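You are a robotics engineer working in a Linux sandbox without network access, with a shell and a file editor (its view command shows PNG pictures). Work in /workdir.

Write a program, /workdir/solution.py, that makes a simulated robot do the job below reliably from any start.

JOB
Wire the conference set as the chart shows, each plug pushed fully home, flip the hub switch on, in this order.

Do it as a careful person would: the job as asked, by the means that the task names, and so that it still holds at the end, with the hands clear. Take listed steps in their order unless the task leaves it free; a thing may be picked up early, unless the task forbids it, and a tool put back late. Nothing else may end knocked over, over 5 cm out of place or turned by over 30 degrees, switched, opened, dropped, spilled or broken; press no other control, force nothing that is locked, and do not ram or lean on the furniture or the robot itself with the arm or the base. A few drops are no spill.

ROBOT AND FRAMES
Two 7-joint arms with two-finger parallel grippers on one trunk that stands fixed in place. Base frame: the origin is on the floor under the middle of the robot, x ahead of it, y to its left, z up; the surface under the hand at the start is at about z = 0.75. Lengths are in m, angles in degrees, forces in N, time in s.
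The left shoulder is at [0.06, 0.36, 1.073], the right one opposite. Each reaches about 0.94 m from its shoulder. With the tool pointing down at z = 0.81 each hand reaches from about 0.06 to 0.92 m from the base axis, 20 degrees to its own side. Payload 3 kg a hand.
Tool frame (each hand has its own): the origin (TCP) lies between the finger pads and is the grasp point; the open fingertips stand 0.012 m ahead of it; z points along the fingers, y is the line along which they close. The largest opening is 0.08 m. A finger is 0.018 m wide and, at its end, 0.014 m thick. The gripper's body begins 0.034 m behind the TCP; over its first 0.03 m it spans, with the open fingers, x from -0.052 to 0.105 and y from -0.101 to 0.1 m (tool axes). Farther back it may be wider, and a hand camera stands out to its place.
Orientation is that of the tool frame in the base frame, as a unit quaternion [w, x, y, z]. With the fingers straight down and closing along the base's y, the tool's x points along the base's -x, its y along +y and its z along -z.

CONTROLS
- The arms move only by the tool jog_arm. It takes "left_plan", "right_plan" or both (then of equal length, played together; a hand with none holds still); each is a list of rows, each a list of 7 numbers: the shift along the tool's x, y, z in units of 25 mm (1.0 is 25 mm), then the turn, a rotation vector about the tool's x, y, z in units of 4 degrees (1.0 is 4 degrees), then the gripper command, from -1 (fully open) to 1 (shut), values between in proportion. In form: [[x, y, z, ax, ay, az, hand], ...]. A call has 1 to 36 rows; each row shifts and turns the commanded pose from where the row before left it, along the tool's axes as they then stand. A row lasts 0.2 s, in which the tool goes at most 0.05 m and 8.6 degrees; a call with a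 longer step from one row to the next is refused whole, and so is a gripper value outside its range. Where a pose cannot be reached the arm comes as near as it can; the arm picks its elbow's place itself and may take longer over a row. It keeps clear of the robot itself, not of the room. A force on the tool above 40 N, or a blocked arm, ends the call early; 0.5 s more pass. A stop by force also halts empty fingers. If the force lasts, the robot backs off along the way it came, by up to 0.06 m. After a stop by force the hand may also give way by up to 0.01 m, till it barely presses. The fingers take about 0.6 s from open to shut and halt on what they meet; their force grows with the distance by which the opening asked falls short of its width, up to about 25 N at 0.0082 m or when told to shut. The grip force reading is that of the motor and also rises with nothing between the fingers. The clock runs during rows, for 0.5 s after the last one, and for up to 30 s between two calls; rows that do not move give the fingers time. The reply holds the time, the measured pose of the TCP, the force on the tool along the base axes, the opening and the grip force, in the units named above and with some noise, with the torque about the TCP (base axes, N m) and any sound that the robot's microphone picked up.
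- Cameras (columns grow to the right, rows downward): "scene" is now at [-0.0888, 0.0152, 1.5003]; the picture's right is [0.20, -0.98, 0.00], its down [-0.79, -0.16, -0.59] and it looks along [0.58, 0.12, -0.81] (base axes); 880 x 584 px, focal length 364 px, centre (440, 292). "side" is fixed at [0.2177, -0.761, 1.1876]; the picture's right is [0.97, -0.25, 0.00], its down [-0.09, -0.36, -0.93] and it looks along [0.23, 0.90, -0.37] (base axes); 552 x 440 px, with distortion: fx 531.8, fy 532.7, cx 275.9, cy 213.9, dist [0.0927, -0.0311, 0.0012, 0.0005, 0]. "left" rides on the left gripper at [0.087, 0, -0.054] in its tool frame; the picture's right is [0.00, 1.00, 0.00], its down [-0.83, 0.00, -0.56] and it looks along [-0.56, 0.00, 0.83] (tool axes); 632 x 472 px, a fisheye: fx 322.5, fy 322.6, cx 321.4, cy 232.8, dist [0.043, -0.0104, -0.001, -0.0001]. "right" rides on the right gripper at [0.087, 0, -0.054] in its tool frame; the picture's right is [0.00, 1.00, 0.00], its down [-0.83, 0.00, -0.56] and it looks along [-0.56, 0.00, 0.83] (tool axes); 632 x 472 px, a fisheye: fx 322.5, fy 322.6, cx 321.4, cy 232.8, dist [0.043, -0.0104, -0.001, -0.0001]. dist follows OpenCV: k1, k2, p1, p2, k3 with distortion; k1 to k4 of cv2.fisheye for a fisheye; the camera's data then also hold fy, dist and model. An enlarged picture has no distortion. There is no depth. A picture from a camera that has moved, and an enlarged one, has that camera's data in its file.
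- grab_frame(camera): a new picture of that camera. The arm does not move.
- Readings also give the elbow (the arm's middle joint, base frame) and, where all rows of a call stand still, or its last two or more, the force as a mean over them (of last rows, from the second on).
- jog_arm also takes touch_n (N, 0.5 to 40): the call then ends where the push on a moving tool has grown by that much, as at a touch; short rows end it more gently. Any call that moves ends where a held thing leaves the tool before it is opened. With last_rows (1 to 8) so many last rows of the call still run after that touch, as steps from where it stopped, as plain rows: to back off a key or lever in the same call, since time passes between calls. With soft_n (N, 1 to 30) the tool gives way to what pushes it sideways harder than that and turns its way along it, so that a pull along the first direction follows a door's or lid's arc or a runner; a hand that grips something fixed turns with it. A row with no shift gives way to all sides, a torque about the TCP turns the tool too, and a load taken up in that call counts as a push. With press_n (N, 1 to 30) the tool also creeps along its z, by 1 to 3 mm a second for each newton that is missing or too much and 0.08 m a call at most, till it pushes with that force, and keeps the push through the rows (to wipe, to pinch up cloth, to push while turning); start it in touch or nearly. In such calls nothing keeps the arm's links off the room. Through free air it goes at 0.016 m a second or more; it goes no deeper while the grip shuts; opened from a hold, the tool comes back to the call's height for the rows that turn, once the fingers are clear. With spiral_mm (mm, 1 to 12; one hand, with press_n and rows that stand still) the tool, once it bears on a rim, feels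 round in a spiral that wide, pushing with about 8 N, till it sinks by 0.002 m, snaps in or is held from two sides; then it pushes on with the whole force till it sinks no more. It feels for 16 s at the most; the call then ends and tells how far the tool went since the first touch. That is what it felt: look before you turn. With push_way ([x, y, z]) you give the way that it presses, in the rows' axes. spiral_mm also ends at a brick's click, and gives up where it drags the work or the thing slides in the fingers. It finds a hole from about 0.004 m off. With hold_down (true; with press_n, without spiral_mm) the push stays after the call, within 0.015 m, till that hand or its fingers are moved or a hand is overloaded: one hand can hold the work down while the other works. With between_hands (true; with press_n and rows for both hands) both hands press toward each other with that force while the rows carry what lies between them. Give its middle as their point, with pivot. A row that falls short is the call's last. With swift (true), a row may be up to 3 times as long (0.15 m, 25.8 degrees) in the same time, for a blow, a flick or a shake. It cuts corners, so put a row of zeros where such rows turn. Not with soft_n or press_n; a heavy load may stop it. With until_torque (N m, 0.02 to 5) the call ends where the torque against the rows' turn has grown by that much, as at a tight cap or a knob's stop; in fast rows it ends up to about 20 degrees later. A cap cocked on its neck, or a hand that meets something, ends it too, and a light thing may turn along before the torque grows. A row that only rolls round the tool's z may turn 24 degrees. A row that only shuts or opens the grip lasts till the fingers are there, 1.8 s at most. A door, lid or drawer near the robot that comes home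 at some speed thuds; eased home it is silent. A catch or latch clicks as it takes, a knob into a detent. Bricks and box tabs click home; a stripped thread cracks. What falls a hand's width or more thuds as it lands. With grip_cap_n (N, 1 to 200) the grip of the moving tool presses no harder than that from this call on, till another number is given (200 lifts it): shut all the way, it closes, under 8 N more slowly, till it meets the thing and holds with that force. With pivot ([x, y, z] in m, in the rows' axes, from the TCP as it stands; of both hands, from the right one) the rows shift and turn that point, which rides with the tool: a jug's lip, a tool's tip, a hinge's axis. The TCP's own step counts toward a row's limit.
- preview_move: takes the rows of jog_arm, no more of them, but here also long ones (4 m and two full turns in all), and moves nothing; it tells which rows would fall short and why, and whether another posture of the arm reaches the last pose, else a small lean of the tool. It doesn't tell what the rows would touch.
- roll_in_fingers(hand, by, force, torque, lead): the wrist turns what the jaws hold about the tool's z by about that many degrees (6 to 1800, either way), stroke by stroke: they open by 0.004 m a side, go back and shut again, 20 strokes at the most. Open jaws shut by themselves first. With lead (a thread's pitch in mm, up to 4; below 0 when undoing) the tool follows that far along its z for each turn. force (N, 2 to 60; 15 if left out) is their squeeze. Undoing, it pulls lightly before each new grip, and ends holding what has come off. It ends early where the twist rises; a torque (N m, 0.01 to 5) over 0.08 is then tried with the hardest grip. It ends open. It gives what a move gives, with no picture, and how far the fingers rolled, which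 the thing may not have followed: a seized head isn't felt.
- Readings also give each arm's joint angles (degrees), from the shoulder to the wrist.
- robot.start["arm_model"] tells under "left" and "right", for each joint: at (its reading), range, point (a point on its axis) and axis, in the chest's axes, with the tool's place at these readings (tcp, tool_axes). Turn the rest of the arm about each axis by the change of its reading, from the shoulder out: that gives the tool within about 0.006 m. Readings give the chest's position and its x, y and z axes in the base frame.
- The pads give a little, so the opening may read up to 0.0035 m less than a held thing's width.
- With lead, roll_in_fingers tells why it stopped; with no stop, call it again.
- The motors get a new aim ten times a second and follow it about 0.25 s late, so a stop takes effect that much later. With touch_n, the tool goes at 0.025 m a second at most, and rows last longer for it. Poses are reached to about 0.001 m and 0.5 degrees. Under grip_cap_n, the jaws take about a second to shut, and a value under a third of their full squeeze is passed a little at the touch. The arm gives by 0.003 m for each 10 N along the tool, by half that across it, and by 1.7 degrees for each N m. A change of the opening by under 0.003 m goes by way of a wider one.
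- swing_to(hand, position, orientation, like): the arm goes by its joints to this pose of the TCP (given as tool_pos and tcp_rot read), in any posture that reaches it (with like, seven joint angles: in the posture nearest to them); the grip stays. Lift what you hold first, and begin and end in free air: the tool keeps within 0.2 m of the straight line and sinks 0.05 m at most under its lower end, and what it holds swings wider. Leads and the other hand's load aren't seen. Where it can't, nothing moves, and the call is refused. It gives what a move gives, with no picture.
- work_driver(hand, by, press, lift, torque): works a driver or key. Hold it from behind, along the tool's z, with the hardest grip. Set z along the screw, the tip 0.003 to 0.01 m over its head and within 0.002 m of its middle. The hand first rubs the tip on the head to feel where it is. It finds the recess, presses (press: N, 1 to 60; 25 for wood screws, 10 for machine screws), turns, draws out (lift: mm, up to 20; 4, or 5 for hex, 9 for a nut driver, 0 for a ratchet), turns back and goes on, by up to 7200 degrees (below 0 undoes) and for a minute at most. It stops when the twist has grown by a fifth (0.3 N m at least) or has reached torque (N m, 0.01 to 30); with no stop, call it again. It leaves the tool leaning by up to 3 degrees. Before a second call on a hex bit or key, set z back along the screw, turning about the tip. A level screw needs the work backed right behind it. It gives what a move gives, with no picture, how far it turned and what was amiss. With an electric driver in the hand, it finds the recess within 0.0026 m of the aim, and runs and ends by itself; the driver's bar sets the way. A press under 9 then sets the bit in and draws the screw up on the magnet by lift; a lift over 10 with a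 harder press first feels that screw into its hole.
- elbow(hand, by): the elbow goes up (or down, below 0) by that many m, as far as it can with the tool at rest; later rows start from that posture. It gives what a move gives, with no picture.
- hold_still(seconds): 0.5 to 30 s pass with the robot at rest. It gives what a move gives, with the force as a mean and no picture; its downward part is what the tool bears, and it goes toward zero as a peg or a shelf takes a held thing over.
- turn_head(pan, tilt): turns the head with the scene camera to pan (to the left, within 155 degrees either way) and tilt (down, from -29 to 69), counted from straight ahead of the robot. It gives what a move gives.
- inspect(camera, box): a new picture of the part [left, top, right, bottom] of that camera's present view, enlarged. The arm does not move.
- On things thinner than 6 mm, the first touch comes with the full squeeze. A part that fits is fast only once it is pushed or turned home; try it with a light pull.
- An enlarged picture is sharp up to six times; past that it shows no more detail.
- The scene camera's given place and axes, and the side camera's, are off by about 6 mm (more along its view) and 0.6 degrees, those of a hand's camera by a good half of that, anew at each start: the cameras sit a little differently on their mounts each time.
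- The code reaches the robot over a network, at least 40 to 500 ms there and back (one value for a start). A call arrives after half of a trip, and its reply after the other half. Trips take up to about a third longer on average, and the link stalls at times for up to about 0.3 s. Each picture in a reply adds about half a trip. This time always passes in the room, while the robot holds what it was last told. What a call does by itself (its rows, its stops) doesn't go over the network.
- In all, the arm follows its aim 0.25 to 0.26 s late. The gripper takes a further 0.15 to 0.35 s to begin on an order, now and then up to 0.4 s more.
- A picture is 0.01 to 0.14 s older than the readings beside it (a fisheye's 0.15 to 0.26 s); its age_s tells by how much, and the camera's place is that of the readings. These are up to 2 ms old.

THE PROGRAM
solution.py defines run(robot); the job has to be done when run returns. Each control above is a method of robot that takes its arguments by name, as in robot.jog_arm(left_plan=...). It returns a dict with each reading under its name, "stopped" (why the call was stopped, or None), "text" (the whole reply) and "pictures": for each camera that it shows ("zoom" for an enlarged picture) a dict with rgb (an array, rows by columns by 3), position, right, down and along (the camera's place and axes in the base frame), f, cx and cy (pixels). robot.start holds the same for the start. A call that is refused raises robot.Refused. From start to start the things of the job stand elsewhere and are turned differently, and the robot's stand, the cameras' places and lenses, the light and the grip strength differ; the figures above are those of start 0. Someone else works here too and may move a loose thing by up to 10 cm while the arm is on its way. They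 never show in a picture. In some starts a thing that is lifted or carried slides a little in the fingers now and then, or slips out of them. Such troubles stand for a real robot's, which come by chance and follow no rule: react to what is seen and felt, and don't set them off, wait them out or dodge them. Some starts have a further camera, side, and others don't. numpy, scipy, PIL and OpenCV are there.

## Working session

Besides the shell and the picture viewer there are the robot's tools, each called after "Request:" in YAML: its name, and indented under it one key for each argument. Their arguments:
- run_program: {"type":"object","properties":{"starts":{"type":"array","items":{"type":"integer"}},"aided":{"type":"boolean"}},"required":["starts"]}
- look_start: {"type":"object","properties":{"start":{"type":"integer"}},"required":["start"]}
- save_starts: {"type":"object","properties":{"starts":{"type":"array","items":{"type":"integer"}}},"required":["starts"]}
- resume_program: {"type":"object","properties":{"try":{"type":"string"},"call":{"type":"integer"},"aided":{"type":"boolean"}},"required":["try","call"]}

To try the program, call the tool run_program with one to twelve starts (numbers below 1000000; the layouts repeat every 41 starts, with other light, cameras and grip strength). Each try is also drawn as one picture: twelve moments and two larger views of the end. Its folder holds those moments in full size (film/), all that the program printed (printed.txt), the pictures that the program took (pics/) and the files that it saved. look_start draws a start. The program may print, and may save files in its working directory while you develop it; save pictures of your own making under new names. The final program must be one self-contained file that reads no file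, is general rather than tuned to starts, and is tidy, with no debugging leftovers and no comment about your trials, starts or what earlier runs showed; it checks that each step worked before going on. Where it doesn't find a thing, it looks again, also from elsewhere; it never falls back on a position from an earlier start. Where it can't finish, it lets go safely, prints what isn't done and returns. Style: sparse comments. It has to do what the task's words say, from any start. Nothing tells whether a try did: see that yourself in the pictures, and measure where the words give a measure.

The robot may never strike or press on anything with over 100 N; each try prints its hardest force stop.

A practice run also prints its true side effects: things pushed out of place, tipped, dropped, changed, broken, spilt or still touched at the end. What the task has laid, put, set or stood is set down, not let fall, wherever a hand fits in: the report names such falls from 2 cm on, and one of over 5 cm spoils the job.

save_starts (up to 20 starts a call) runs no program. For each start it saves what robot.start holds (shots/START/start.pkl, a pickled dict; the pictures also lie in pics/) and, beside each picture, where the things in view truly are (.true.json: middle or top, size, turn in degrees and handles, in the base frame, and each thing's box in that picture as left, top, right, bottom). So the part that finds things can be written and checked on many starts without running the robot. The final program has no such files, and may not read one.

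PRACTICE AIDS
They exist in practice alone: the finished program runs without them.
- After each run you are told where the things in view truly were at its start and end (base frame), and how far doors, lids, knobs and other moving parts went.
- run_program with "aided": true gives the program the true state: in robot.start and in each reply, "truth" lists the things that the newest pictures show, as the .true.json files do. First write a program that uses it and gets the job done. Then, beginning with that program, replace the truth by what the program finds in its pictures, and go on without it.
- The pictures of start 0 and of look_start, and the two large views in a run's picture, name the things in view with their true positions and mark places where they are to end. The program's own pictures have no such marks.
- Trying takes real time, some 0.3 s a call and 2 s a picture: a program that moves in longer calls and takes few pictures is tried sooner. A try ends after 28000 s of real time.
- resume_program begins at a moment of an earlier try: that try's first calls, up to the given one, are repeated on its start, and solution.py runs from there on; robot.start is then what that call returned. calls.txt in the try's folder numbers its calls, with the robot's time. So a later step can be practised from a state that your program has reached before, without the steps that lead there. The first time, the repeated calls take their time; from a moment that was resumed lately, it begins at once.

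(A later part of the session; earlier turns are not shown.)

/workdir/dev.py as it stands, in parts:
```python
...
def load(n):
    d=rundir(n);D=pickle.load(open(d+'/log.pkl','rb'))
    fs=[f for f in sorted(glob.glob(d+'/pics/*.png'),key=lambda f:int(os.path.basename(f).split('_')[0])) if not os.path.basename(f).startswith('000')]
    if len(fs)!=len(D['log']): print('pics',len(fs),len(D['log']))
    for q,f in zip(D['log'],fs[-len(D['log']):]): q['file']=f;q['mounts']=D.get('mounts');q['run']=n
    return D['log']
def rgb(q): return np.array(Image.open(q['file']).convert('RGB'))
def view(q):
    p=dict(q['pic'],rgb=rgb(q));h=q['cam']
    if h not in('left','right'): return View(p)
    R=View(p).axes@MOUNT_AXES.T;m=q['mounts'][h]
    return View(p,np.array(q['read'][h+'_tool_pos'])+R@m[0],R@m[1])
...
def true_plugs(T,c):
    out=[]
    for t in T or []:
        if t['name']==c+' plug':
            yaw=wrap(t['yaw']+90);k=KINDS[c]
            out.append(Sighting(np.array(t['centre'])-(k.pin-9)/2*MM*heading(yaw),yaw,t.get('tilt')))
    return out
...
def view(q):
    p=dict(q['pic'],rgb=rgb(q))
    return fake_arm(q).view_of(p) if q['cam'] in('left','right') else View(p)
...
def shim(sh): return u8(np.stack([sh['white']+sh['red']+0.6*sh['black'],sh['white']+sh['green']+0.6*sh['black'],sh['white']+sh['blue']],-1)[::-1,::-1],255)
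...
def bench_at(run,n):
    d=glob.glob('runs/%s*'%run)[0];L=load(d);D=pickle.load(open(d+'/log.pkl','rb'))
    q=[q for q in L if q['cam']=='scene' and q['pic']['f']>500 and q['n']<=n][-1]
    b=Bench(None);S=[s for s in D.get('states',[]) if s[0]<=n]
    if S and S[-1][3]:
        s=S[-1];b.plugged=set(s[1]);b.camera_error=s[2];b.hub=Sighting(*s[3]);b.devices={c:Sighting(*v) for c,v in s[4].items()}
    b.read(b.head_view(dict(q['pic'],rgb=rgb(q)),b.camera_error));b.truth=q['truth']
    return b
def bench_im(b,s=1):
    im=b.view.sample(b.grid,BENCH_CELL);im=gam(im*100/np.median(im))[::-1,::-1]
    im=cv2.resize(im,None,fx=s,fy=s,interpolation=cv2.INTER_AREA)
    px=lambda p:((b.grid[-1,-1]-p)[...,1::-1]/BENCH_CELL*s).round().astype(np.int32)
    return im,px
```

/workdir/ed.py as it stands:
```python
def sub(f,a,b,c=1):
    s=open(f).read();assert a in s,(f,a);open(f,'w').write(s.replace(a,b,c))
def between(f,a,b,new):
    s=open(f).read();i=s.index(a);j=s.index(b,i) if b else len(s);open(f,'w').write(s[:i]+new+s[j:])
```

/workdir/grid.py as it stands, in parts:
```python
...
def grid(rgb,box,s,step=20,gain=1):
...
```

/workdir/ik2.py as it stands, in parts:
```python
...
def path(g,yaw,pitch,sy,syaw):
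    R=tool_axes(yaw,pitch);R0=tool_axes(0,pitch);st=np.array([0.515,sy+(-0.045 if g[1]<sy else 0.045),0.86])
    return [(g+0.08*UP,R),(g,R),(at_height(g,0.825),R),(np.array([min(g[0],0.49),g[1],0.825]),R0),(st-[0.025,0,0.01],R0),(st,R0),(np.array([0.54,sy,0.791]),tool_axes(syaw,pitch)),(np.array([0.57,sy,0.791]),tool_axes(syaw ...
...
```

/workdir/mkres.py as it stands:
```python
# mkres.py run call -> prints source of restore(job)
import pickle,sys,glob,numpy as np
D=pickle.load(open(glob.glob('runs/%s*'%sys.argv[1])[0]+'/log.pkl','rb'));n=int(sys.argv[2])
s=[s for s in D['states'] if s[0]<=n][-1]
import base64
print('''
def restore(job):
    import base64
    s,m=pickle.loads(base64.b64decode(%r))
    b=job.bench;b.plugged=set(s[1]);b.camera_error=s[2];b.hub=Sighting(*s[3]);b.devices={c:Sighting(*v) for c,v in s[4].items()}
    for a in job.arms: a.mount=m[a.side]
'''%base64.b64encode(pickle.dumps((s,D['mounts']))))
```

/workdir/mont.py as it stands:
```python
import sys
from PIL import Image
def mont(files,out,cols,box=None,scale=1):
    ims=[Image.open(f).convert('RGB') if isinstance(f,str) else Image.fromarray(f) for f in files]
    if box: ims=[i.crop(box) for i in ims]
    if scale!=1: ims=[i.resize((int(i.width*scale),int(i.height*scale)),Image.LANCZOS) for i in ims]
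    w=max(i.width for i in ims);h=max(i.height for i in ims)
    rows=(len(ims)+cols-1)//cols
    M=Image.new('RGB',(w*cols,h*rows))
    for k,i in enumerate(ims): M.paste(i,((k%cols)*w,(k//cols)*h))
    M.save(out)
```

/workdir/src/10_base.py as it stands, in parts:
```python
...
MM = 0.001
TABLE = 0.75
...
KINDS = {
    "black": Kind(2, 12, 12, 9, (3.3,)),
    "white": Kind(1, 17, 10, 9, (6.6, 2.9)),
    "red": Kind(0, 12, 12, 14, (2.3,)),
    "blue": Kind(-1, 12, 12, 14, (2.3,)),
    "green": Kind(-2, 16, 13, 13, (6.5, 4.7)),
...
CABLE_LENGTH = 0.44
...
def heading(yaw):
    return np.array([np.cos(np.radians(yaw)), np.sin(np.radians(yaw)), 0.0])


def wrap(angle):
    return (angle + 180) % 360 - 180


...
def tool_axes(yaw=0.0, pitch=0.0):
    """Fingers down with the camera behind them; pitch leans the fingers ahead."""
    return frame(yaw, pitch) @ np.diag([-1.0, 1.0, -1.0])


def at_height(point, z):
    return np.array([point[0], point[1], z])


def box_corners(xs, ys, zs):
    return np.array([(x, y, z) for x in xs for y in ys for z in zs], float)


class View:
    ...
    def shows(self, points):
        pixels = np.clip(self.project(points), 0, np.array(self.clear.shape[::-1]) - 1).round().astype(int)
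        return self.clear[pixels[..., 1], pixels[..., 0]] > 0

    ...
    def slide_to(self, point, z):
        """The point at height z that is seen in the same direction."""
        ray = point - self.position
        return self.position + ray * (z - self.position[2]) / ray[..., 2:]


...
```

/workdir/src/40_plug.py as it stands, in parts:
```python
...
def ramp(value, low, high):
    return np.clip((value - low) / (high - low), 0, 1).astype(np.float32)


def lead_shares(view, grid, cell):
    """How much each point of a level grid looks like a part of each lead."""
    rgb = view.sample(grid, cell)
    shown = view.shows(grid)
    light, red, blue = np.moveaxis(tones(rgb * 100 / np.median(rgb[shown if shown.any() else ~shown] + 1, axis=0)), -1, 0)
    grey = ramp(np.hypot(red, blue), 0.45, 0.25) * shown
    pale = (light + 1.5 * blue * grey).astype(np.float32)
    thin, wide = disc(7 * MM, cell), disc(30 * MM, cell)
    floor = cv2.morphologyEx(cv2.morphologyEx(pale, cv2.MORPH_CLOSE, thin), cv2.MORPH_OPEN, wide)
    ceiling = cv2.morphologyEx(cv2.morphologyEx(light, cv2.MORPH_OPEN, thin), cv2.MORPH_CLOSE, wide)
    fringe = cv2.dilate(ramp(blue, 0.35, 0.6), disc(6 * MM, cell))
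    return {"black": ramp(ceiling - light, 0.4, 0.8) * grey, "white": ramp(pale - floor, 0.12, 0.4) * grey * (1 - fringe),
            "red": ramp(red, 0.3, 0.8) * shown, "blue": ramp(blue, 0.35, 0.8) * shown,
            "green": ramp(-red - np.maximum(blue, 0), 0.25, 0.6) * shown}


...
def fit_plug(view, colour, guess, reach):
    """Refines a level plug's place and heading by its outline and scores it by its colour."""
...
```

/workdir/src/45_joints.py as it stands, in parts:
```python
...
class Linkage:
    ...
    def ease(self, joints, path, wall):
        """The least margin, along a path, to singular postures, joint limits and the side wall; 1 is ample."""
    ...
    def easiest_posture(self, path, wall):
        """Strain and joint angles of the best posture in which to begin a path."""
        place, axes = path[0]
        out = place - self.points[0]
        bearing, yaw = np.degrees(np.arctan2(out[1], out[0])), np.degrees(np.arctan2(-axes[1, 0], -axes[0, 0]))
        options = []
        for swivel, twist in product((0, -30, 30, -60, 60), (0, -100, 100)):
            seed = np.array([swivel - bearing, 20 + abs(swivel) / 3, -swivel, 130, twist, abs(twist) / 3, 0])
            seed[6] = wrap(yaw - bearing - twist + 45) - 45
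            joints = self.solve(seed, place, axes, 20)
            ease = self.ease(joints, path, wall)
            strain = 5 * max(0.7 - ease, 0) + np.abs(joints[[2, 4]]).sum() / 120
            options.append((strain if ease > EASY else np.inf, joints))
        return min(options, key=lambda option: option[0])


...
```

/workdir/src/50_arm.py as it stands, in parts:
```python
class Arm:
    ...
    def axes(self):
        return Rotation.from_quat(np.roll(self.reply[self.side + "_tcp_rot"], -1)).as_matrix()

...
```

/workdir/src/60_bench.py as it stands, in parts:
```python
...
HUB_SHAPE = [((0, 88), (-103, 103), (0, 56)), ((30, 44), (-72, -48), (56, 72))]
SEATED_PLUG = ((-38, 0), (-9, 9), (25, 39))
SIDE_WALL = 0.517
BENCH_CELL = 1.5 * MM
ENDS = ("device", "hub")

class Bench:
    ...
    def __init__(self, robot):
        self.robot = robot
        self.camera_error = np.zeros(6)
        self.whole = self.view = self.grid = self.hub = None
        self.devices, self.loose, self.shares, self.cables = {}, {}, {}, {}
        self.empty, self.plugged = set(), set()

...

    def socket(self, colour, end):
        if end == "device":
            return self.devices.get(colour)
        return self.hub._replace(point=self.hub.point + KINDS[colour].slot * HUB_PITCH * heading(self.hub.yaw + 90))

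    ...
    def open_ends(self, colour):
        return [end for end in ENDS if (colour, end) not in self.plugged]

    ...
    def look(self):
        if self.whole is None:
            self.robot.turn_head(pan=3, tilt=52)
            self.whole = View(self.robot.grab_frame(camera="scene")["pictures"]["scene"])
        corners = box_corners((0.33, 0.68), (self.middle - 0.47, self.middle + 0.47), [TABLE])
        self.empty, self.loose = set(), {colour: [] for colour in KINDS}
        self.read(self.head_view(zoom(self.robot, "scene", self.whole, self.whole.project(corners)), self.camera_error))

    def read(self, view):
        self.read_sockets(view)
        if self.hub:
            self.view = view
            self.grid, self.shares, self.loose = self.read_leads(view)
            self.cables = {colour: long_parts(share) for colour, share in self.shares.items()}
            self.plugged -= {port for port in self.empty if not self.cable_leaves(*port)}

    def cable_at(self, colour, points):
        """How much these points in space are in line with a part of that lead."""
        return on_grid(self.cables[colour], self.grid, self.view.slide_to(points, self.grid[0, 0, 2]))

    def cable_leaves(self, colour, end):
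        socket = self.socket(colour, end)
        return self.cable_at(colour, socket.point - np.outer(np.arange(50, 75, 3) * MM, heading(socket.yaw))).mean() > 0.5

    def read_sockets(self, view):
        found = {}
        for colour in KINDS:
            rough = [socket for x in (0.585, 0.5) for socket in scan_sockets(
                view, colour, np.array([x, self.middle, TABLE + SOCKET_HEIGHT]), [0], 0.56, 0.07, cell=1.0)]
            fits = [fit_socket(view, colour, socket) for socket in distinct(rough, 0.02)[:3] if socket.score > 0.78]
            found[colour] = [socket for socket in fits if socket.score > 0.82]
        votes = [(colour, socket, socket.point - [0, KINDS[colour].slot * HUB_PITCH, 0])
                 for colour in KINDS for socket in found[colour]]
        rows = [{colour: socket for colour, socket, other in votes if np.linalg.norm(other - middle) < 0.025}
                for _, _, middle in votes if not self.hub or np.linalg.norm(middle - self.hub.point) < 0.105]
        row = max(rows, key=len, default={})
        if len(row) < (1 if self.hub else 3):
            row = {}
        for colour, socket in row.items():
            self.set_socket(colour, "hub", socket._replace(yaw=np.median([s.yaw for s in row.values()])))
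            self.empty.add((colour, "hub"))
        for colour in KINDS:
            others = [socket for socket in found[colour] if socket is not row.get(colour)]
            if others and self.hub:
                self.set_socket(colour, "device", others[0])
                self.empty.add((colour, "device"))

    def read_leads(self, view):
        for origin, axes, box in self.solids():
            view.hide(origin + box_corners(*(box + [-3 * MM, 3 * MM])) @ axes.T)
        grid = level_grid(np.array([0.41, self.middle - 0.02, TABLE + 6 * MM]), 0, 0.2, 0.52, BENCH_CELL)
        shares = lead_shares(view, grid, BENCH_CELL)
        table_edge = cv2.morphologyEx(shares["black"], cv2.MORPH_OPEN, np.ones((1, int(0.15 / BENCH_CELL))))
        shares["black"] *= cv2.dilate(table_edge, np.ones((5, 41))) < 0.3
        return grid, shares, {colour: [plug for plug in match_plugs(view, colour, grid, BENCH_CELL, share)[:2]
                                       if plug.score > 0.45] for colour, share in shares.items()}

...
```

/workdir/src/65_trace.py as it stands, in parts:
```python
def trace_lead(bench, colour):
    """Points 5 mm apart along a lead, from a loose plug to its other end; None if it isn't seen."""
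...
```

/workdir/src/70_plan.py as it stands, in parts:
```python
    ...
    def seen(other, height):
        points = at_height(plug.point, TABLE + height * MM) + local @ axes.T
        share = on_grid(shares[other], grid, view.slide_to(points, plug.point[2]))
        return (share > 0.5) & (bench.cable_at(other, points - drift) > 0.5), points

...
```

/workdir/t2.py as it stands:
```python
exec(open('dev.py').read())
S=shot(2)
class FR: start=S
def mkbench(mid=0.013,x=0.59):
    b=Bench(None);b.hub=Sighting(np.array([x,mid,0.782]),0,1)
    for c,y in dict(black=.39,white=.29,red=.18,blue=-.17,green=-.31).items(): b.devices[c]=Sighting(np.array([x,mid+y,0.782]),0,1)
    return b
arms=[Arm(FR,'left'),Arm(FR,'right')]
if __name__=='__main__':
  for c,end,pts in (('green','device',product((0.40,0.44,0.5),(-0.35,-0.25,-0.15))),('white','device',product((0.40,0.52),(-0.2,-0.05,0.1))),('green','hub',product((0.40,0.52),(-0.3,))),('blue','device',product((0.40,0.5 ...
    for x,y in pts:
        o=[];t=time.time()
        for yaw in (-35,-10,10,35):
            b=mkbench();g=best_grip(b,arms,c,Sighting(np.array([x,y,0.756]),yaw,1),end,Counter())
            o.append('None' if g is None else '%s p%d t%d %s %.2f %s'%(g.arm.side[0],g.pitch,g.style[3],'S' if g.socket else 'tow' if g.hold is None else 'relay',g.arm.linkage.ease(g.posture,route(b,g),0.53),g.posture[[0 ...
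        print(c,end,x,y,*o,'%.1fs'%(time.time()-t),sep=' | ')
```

View /workdir/v/a.png

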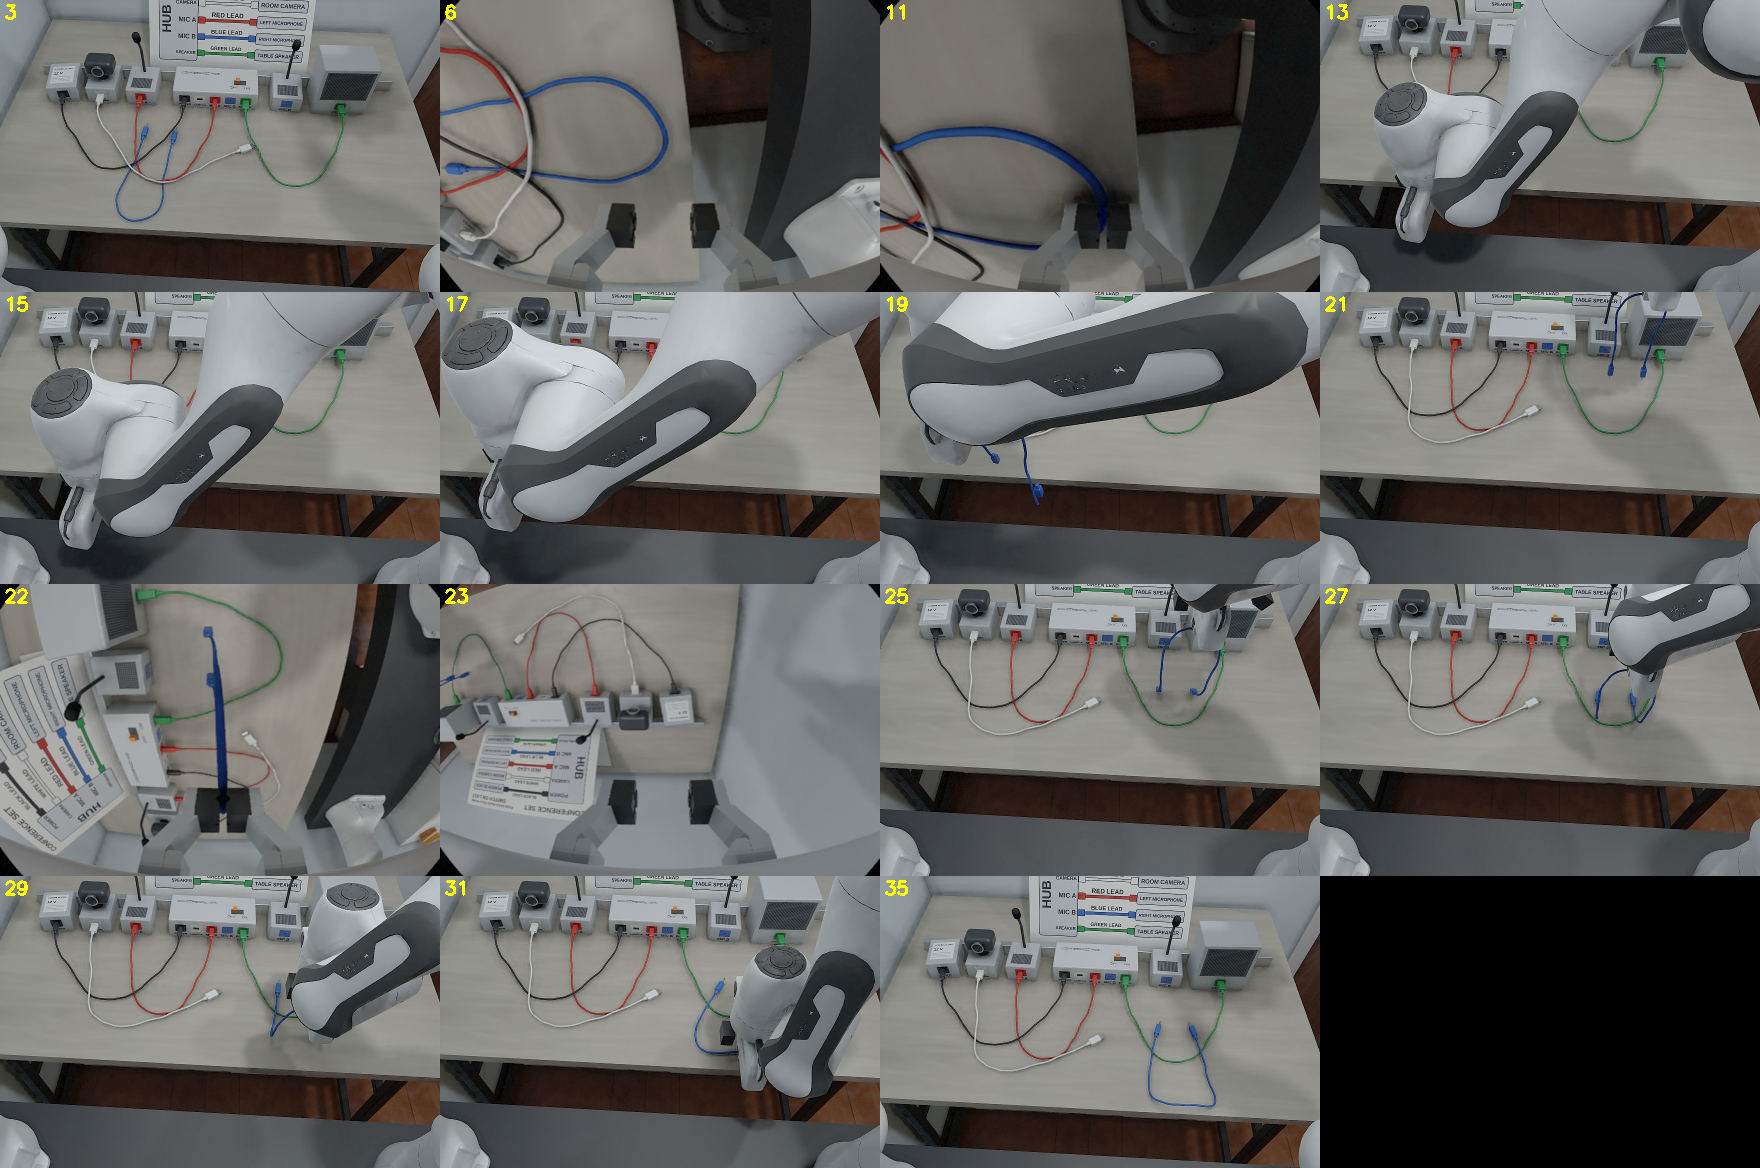

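```bash
cd /workdir && cat > t3.py <<'E'
exec(open('dev.py').read())
ims=[]
for r,n in [('015_start44',104),('015_start0',12),('015_start0',999),('015_start11',12),('015_start11',999),('014_start7',12)]:
    b=bench_at(r,n);im,px=bench_im(b);o=[]
    for c in KINDS:
        l=trace_lead(b,c)
        if l is None: o.append(None);continue
        o.append(len(l)*5)
        for p in px(l[::3]): cv2.circle(im,tuple(map(int,p)),1,(255,255,0),-1)
    ims+=[im,shim({c:b.shares[c]*b.cables[c] for c in KINDS})]
mont(ims,'v/a.png',2)
E
python t3.py
```

```text
(no output)
```

View /workdir/v/a.png

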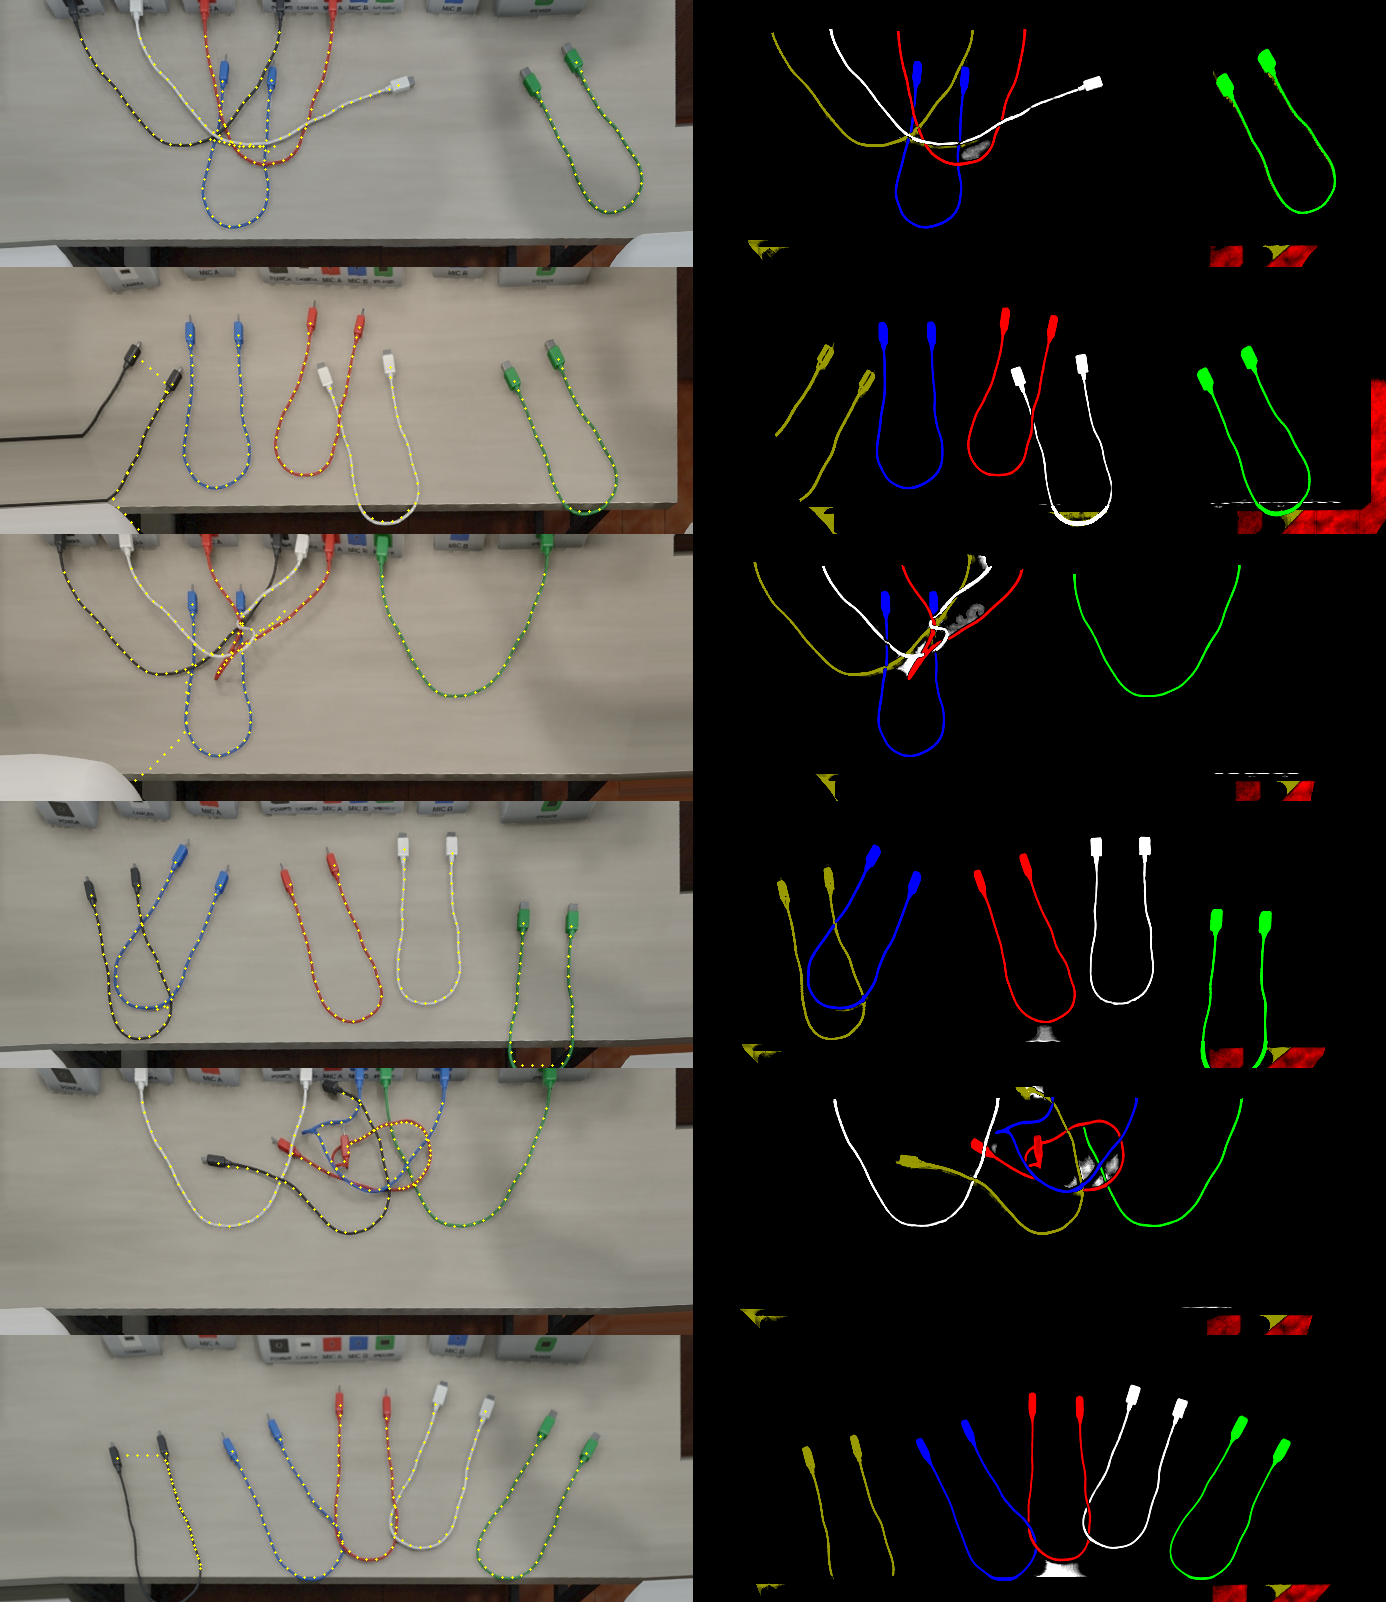

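```bash
cd /workdir && cat > reg.py <<'E'
# regression of head plug detection and hand fit against truth
exec(open('dev.py').read())
def head_reg(runs):
    miss=false=flip=n=0;bad=[];lens={c:[] for c in KINDS}
    for r in runs:
        d=glob.glob('runs/%s*'%r)[0]
        for q in load(d):
            if q['cam']!='scene' or q['pic']['f']<500 or not q['truth'] or not q['tag'].startswith(('look','prepare')): continue
            b=bench_at(r,q['n'])
            for c in KINDS:
                T=[p for p in true_plugs(q['truth'],c) if p.point[2]<0.775]
                if T:
                    l=trace_lead(b,c);lens[c].append(0 if l is None else len(l)*5)
                for p in T:
                    n+=1;m=[s for s in b.loose[c] if np.linalg.norm(s.point-p.point)<0.02]
                    if not m: miss+=1;bad.append((r[-3:],q['n'],c,'miss'))
                    elif abs(wrap(m[0].yaw-p.yaw))>40: flip+=1;bad.append((r[-3:],q['n'],c,'flip'))
                for s in b.loose[c]:
                    if not any(np.linalg.norm(s.point-p.point)<0.02 for p in T): false+=1;bad.append((r[-3:],q['n'],c,'false',round(s.score,2)))
    print('n',n,'miss',miss,'false',false,'flip',flip,bad[:30]);print({c:(min(v),int(np.median(v)),max(v)) for c,v in lens.items() if v})
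if __name__=='__main__': head_reg(sys.argv[1:])
E
time python reg.py 015_start0 015_start11 015_start44
python - <<'E'
import sys;sys.path.insert(0,'/workdir')
from ed import *
sub('src/40_plug.py','''    ceiling =''','''    usual = cv2.medianBlur(np.clip((pale - 4) * 80, 0, 255).astype(np.uint8), int(0.06 / cell) | 1) / 80 + 4
    floor = np.maximum(floor, usual - 0.05)
    ceiling =''')
between('src/60_bench.py','        shares = lead_shares(view, grid, BENCH_CELL)','        return grid, shares','''        shares = {colour: share * self.on_table(grid) for colour, share in lead_shares(view, grid, BENCH_CELL).items()}
''')
sub('src/60_bench.py','''    def socket(self, colour, end):''','''    def on_table(self, points):
        return (points[..., 0] > FRONT_EDGE) & (np.abs(points[..., 1] - self.middle) < SIDE_WALL - 0.01)

    def socket(self, colour, end):''')
sub('src/60_bench.py','SIDE_WALL = 0.517\n','SIDE_WALL = 0.517\nFRONT_EDGE = 0.252\n')
sub('src/60_bench.py','box_corners((0.33, 0.68), (self.middle - 0.47, self.middle + 0.47), [TABLE])','box_corners((0.29, 0.68), (self.middle - 0.48, self.middle + 0.48), [TABLE])')
sub('src/60_bench.py','np.array([0.41, self.middle - 0.02, TABLE + 6 * MM]), 0, 0.2,','np.array([0.42, self.middle, TABLE + 6 * MM]), 0, 0.19,')
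E
cat ed.py; grep -n "shares = {colour" -A3 src/60_bench.py
cat > src/65_trace.py <<'E'

def grid_graph(cost):
    """Joins each cell to its eight neighbours."""
    nodes = np.arange(cost.size).reshape(cost.shape)
    first, second = np.hstack([[a.ravel(), b.ravel()] for a, b in (
        (nodes[1:], nodes[:-1]), (nodes[:, 1:], nodes[:, :-1]),
        (nodes[1:, 1:], nodes[:-1, :-1]), (nodes[1:, :-1], nodes[:-1, 1:]))])
    lengths = np.hypot(*np.subtract(np.divmod(first, cost.shape[1]), np.divmod(second, cost.shape[1])))
    return coo_matrix((lengths * (cost.flat[first] + cost.flat[second]) / 2, (first, second)), (cost.size,) * 2).tocsr()


def trace_lead(bench, colour):
    """Points along a lead, from a loose plug to its other end; none if it isn't seen."""
    points, share = bench.grid[::2, ::2], (bench.shares[colour] * bench.cables[colour])[::2, ::2]
    own = share.ravel() > 0.4
    if own.sum() < 20:
        return np.empty((0, 3))
    unseen = ~(bench.on_table(points) & bench.view.shows(points))
    toll = np.where(unseen, 1, np.where(sum(bench.cables.values())[::2, ::2], 5, 30))
    graph = grid_graph(2 * BENCH_CELL * (1 + toll * ramp(share, 0.6, 0.1)))
    points = points.reshape(-1, 3)

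    def farthest(sources, limit):
        distance = dijkstra(graph, False, sources, min_only=True)
        return np.where(own & (distance < limit), distance, -1).argmax()

    def way(start, end):
        before, nodes = dijkstra(graph, False, end, return_predecessors=True)[1], [start]
        while nodes[-1] != end:
            nodes.append(before[nodes[-1]])
        return nodes

    known = [plug.point for plug in bench.loose[colour][:len(bench.open_ends(colour))]]
    known += [bench.view.slide_to(bench.socket(*port).point - [0.05, 0, 0], points[0, 2])
              for port in sorted(bench.plugged) if port[0] == colour]
    ends = [(np.linalg.norm(points - point, axis=1) + ~own).argmin() for point in known]
    while len(ends) < 2:
        ends.insert(0, farthest(ends or [ndimage.uniform_filter(share, 25).argmax()], 2 * CABLE_LENGTH))
    nodes = way(*ends)
    if len(nodes) * 2 * BENCH_CELL < 0.6 * CABLE_LENGTH:
        bend = farthest(ends, CABLE_LENGTH)
        nodes = way(ends[0], bend) + way(bend, ends[1])
    line = ndimage.gaussian_filter1d(points[nodes], 2.5, axis=0, mode="nearest")
    run = np.r_[0, np.cumsum(np.linalg.norm(np.diff(line, axis=0), axis=1))]
    return np.column_stack([np.interp(np.arange(0, run[-1], TRACE_STEP), run, axis) for axis in line.T])

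E
sed -i 's/^BENCH_CELL = 1.5 \* MM/BENCH_CELL = 1.5 * MM\nTRACE_STEP = 5 * MM/' src/60_bench.py
time python reg.py 015_start0 015_start11 015_start44; grep -h -o "fell short[^;]*;[^.]*\|falls short.*" runs/*/trace.txt | cut -c1-250 | head -3;  grep -h -o "; the commanded pose.*" runs/*/trace.txt runs/*/printed.txt| cut -c1-200 | sort | uniq -c | head -3
```

```text
n 209 miss 8 false 26 flip 11 [('rt0', 66, 'black', 'false', 0.55), ('rt0', 85, 'black', 'false', 0.55), ('rt0', 85, 'black', 'false', 0.53), ('rt0', 103, 'black', 'false', 0.55), ('rt0', 121, 'black', 'false', 0.54), ('rt0', 130, 'black', 'false', 0.55), ('rt0', 141, 'black', 'false', 0.6), ('rt0', 161, 'black', 'false', 0.55), ('rt0', 161, 'red', 'false', 0.53), ('rt0', 180, 'black', 'false', 0.54), ('rt0', 199, 'black', 'false', 0.55), ('rt0', 199, 'white', 'false', 0.45), ('rt0', 199, 'blue', 'flip'), ('rt0', 219, 'black', 'false', 0.55), ('rt0', 219, 'white', 'false', 0.47), ('rt0', 219, 'blue', 'flip'), ('rt0', 225, 'black', 'false', 0.56), ('rt0', 225, 'white', 'false', 0.47), ('rt0', 225, 'blue', 'flip'), ('rt0', 231, 'black', 'false', 0.56), ('rt0', 231, 'white', 'false', 0.47), ('rt0', 231, 'blue', 'flip'), ('t11', 128, 'black', 'miss'), ('t11', 128, 'red', 'flip'), ('t11', 128, 'blue', 'false', 0.45), ('t11', 171, 'black', 'miss'), ('t11', 171, 'white', 'false', 0.58), ('t44', 9, 'black', 'miss'), ('t44', 9, 'black', 'miss'), ('t44', 9, 'black', 'false', 0.78)]
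{'black': (470, 512, 600), 'white': (495, 505, 640), 'red': (65, 510, 610), 'blue': (485, 510, 515), 'green': (490, 505, 515)}
def sub(f,a,b,c=1):
    s=open(f).read();assert a in s,(f,a);open(f,'w').write(s.replace(a,b,c))
def between(f,a,b,new):
    s=open(f).read();i=s.index(a);j=s.index(b,i) if b else len(s);open(f,'w').write(s[:i]+new+s[j:])
118:        shares = {colour: share * self.on_table(grid) for colour, share in lead_shares(view, grid, BENCH_CELL).items()}
119-        return grid, shares, {colour: [plug for plug in match_plugs(view, colour, grid, BENCH_CELL, share)[:2]
120-                                       if plug.score > 0.45] for colour, share in shares.items()}
121-
n 209 miss 8 false 8 flip 7 [('rt0', 161, 'red', 'false', 0.52), ('rt0', 199, 'blue', 'flip'), ('rt0', 219, 'blue', 'flip'), ('rt0', 225, 'blue', 'flip'), ('rt0', 231, 'blue', 'flip'), ('t11', 128, 'black', 'miss'), ('t11', 128, 'red', 'flip'), ('t11', 128, 'blue', 'false', 0.45), ('t11', 171, 'black', 'miss'), ('t11', 193, 'red', 'flip'), ('t44', 9, 'black', 'miss'), ('t44', 9, 'black', 'miss'), ('t44', 9, 'black', 'false', 0.77), ('t44', 9, 'black', 'false', 0.75), ('t44', 9, 'red', 'flip'), ('t44', 9, 'red', 'miss'), ('t44', 9, 'red', 'false', 0.82), ('t44', 9, 'blue', 'miss'), ('t44', 9, 'blue', 'miss'), ('t44', 9, 'blue', 'false', 0.8), ('t44', 9, 'blue', 'false', 0.79), ('t44', 9, 'green', 'miss'), ('t44', 9, 'green', 'false', 0.8)]
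{'black': (445, 510, 525), 'white': (475, 495, 515), 'red': (275, 507, 625), 'blue': (485, 505, 510), 'green': (425, 495, 510)}
      1 ; the commanded pose 
      2 ; the commanded pose is now t
      1 ; the commanded pose is now th
real	1m1.704s
user	1m21.290s
sys	0m0.457s

real	0m47.752s
user	1m7.418s
sys	0m0.770s
```

```bash
cd /workdir && cat > t3.py <<'E'
exec(open('dev.py').read())
out={c:[] for c in KINDS}
for d in sorted(glob.glob('runs/01[345]*')+glob.glob('runs/009*')):
    try: L=load(d)
    except Exception as e: continue
    for q in L:
        if q['cam']=='scene' or not q['truth']: continue
        tag=q['tag'].split()
        if '009' in d:
            if q['pic']['f']<400 or q['read'][q['cam']+'_tool_pos'][2]>0.87: continue
            cs=KINDS
        elif tag[0]!='pick_up' or len(tag)<2: continue
        else: cs=[tag[1]]
        v=view(q);mid=v.slide_to(v.position+v.axes@np.r_[(np.array(v.rgb.shape[1::-1])/2-v.centre)/v.focal,1],0.756)
        for c in cs:
            P=[p for p in true_plugs(q['truth'],c) if np.linalg.norm(p.point-mid)<0.04 and p.point[2]<0.77]
            if not P: continue
            p=P[0]
            a,b=(fit_plug(v,c,p._replace(yaw=p.yaw+t),0.012) for t in (0,180))
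            out[c].append('%.2f/%.2f'%(a.score,b.score))
for c in out: print(c,*out[c])
E
python t3.py
```

```text
black 0.73/0.63 0.65/0.62 0.58/0.61 0.70/0.66 0.52/0.53 0.62/0.62 0.70/0.63 0.66/0.61 0.60/0.61 0.58/0.62 0.78/0.74 0.71/0.63 0.71/0.66 0.65/0.60
white 0.81/0.55 0.79/0.52 0.65/0.41 0.68/0.40 0.78/0.54 0.78/0.56 0.73/0.56 0.75/0.57 0.69/0.42 0.76/0.46 0.72/0.61 0.67/0.43 0.60/0.48 0.44/0.29 0.73/0.55 0.64/0.57 0.61/0.51 0.68/0.42 0.65/0.57 0.63/0.50 0.67/0.63 0.67/0.51
red 0.83/0.64 0.84/0.65 0.83/0.63 0.60/0.57 0.82/0.60 0.72/0.60 0.79/0.74 0.75/0.73 0.73/0.60 0.86/0.72 0.86/0.72
blue 0.74/0.68 0.74/0.69 0.75/0.68 0.84/0.72 0.84/0.70 0.88/0.73 0.77/0.70 0.78/0.69 0.77/0.70 0.78/0.70 0.77/0.70
green 0.84/0.74 0.83/0.75 0.86/0.76 0.86/0.74 0.85/0.75 0.86/0.74 0.86/0.73 0.86/0.73 0.87/0.74 0.87/0.76 0.86/0.77 0.86/0.74 0.83/0.73 0.83/0.71 0.84/0.77 0.86/0.70 0.86/0.78
```

```bash
cd /workdir && python - <<'E'
import sys;sys.path.insert(0,'/workdir')
from ed import *
f='src/60_bench.py'
sub(f,'self.devices, self.loose, self.shares, self.cables = {}, {}, {}, {}','self.devices, self.loose, self.shares, self.cables, self.lines = {}, {}, {}, {}, {}')
sub(f,'''if not self.cable_leaves(*port)}
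''','''if not self.cable_leaves(*port)}
            for colour, plugs in self.loose.items():
                del plugs[len(self.open_ends(colour)):]
                line = self.lines[colour] = trace_lead(self, colour)
                plugs[:] = map(facing_away, plugs, (line, line[::-1]))
''')
sub(f,'''    def read_sockets(self, view):''','''    def crosses_wired_lead(self, colour):
        wired = [self.lines[other] for other, _ in self.plugged if other != colour]
        return any((np.linalg.norm(line[:, None] - self.lines[colour], axis=2) < TRACE_STEP).any() for line in wired)

    def read_sockets(self, view):''')
sub(f,'SEATED_PLUG = ((-38, 0)','SEATED_PLUG = ((-48, 0)')
f='src/65_trace.py'
sub(f,'bench.loose[colour][:len(bench.open_ends(colour))]','bench.loose[colour]')
open(f,'a').write('''
def facing_away(plug, line):
    """A plug points away from its cable."""
    backward = len(line) > 12 and (line[6:12].mean(0) - plug.point) @ heading(plug.yaw) > 0.02
    return plug._replace(yaw=wrap(plug.yaw + 180 * backward))

''')
sub('src/10_base.py','''def wrap(''','''def bearing(way):
    return np.degrees(np.arctan2(way[1], way[0]))


def wrap(''')
sub('src/45_joints.py','''        out = place - self.points[0]
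        bearing, yaw = np.degrees(np.arctan2(out[1], out[0])), np.degrees(np.arctan2(-axes[1, 0], -axes[0, 0]))''','''        outward, yaw = bearing(place - self.points[0]), bearing(-axes[:, 0])''')
sub('src/45_joints.py','swivel - bearing','swivel - outward');sub('src/45_joints.py','yaw - bearing','yaw - outward')
E
python reg.py 015_start0 015_start11; cat > t3.py <<'E'
exec(open('t2.py').read().split("if __name__")[0])
print(arms[1].linkage.range.T)
for yaw in (90,-90,0):
  for r in (0.24,0.28,0.31,0.34,0.38):
    o=[]
    for x in (0.26,0.3):
        if r<x-0.06: continue
        p=np.array([x,-0.36+np.sqrt(r*r-(x-0.06)**2),0.763]);ax=tool_axes(yaw);path=[(at_height(p+[0.17,0,0],1.06),ax),(p,ax),(at_height(p,0.98),ax)]
        s,j=arms[1].linkage.easiest_posture(path,0.53);o.append('%.2f %.2f %s'%(s,arms[1].linkage.ease(j,path,0.53),j.round()))
    print(yaw,r,*o)
E
python t3.py
```

```text
n 145 miss 3 false 0 flip 2 [('t11', 128, 'black', 'miss'), ('t11', 171, 'black', 'miss'), ('t11', 171, 'red', 'miss'), ('t11', 193, 'red', 'flip'), ('t11', 256, 'red', 'flip')]
{'black': (445, 510, 525), 'white': (475, 485, 515), 'red': (430, 510, 615), 'blue': (475, 510, 510), 'green': (425, 490, 505)}
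[[-164.  -99. -164.    6. -164.  -33. -209.]
 [ 164.   99.  164.  174.  164.  179.  119.]]
90 0.24 inf -0.05 [-120.   33.  142.  146.  -22.   63.  -52.] inf -0.55 [-119.   41.  126.  142.  -35.   69.  -62.]
90 0.28 inf 0.06 [-36. -42.  57. 141.  37.  70. -92.] inf -0.36 [-113.   26.  136.  140.  -21.   62.  -54.]
90 0.31 1.92 0.48 [-37. -41.  61. 137.  37.  70. -87.] inf -0.13 [-42. -34.  61. 135.  32.  66. -90.]
90 0.34 0.88 0.74 [-38. -40.  66. 133.  39.  70. -83.] 0.60 0.58 [ 30. -12.   0. 133.   0.  58. -60.]
90 0.38 0.10 0.93 [ 31.  -9.  10. 130.   2.  58. -50.] 0.10 0.94 [ 25.  -7.  11. 128.   1.  59. -55.]
-90 0.24 inf -1.81 [-120.   33.  142.  146.  -22.   63. -232.] inf -2.62 [-119.   41.  126.  142.  -35.   69. -242.]
-90 0.28 2.95 0.31 [-56. -70.  64. 138.  58.  92.  72.] inf -1.99 [-113.   26.  136.  140.  -21.   62. -234.]
-90 0.31 1.05 0.77 [-55. -72.  66. 134.  60.  93.  76.] inf -5.10 [ -42.  -34.   61.  135.   32.   66. -270.]
-90 0.34 0.88 0.74 [-38. -40.  66. 133.  39.  70.  97.] 2.46 0.48 [ 121.   60. -109.  129.   55.   85.   79.]
-90 0.38 1.12 1.00 [-56. -73.  70. 124.  65.  96.  85.] 1.38 0.83 [ 119.   65. -107.  123.   59.   90.   79.]
0 0.24 inf -0.17 [ 18. -27.   1. 147.   1.  59.  19.] inf -0.06 [ -0. -23.   0. 145.   0.  59.  -0.]
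0 0.28 inf -0.05 [ 24. -22.   4. 143.   2.  59.  27.] inf -0.09 [ 20. -19.  -0. 140.  -0.  58.  20.]
0 0.31 1.64 0.54 [-39. -44.  63. 137.  40.  72.   1.] inf 0.15 [ 25. -15.   1. 137.   0.  58.  25.]
0 0.34 0.63 0.58 [ 39. -14.  -2. 136.  -1.  58.  37.] 0.61 0.58 [ 27. -12.   3. 133.   1.  58.  30.]
0 0.38 0.02 1.00 [ 39.  -9.   2. 130.   0.  58.  41.] 0.01 1.00 [ 37.  -7.  -2. 128.  -0.  59.  36.]
```

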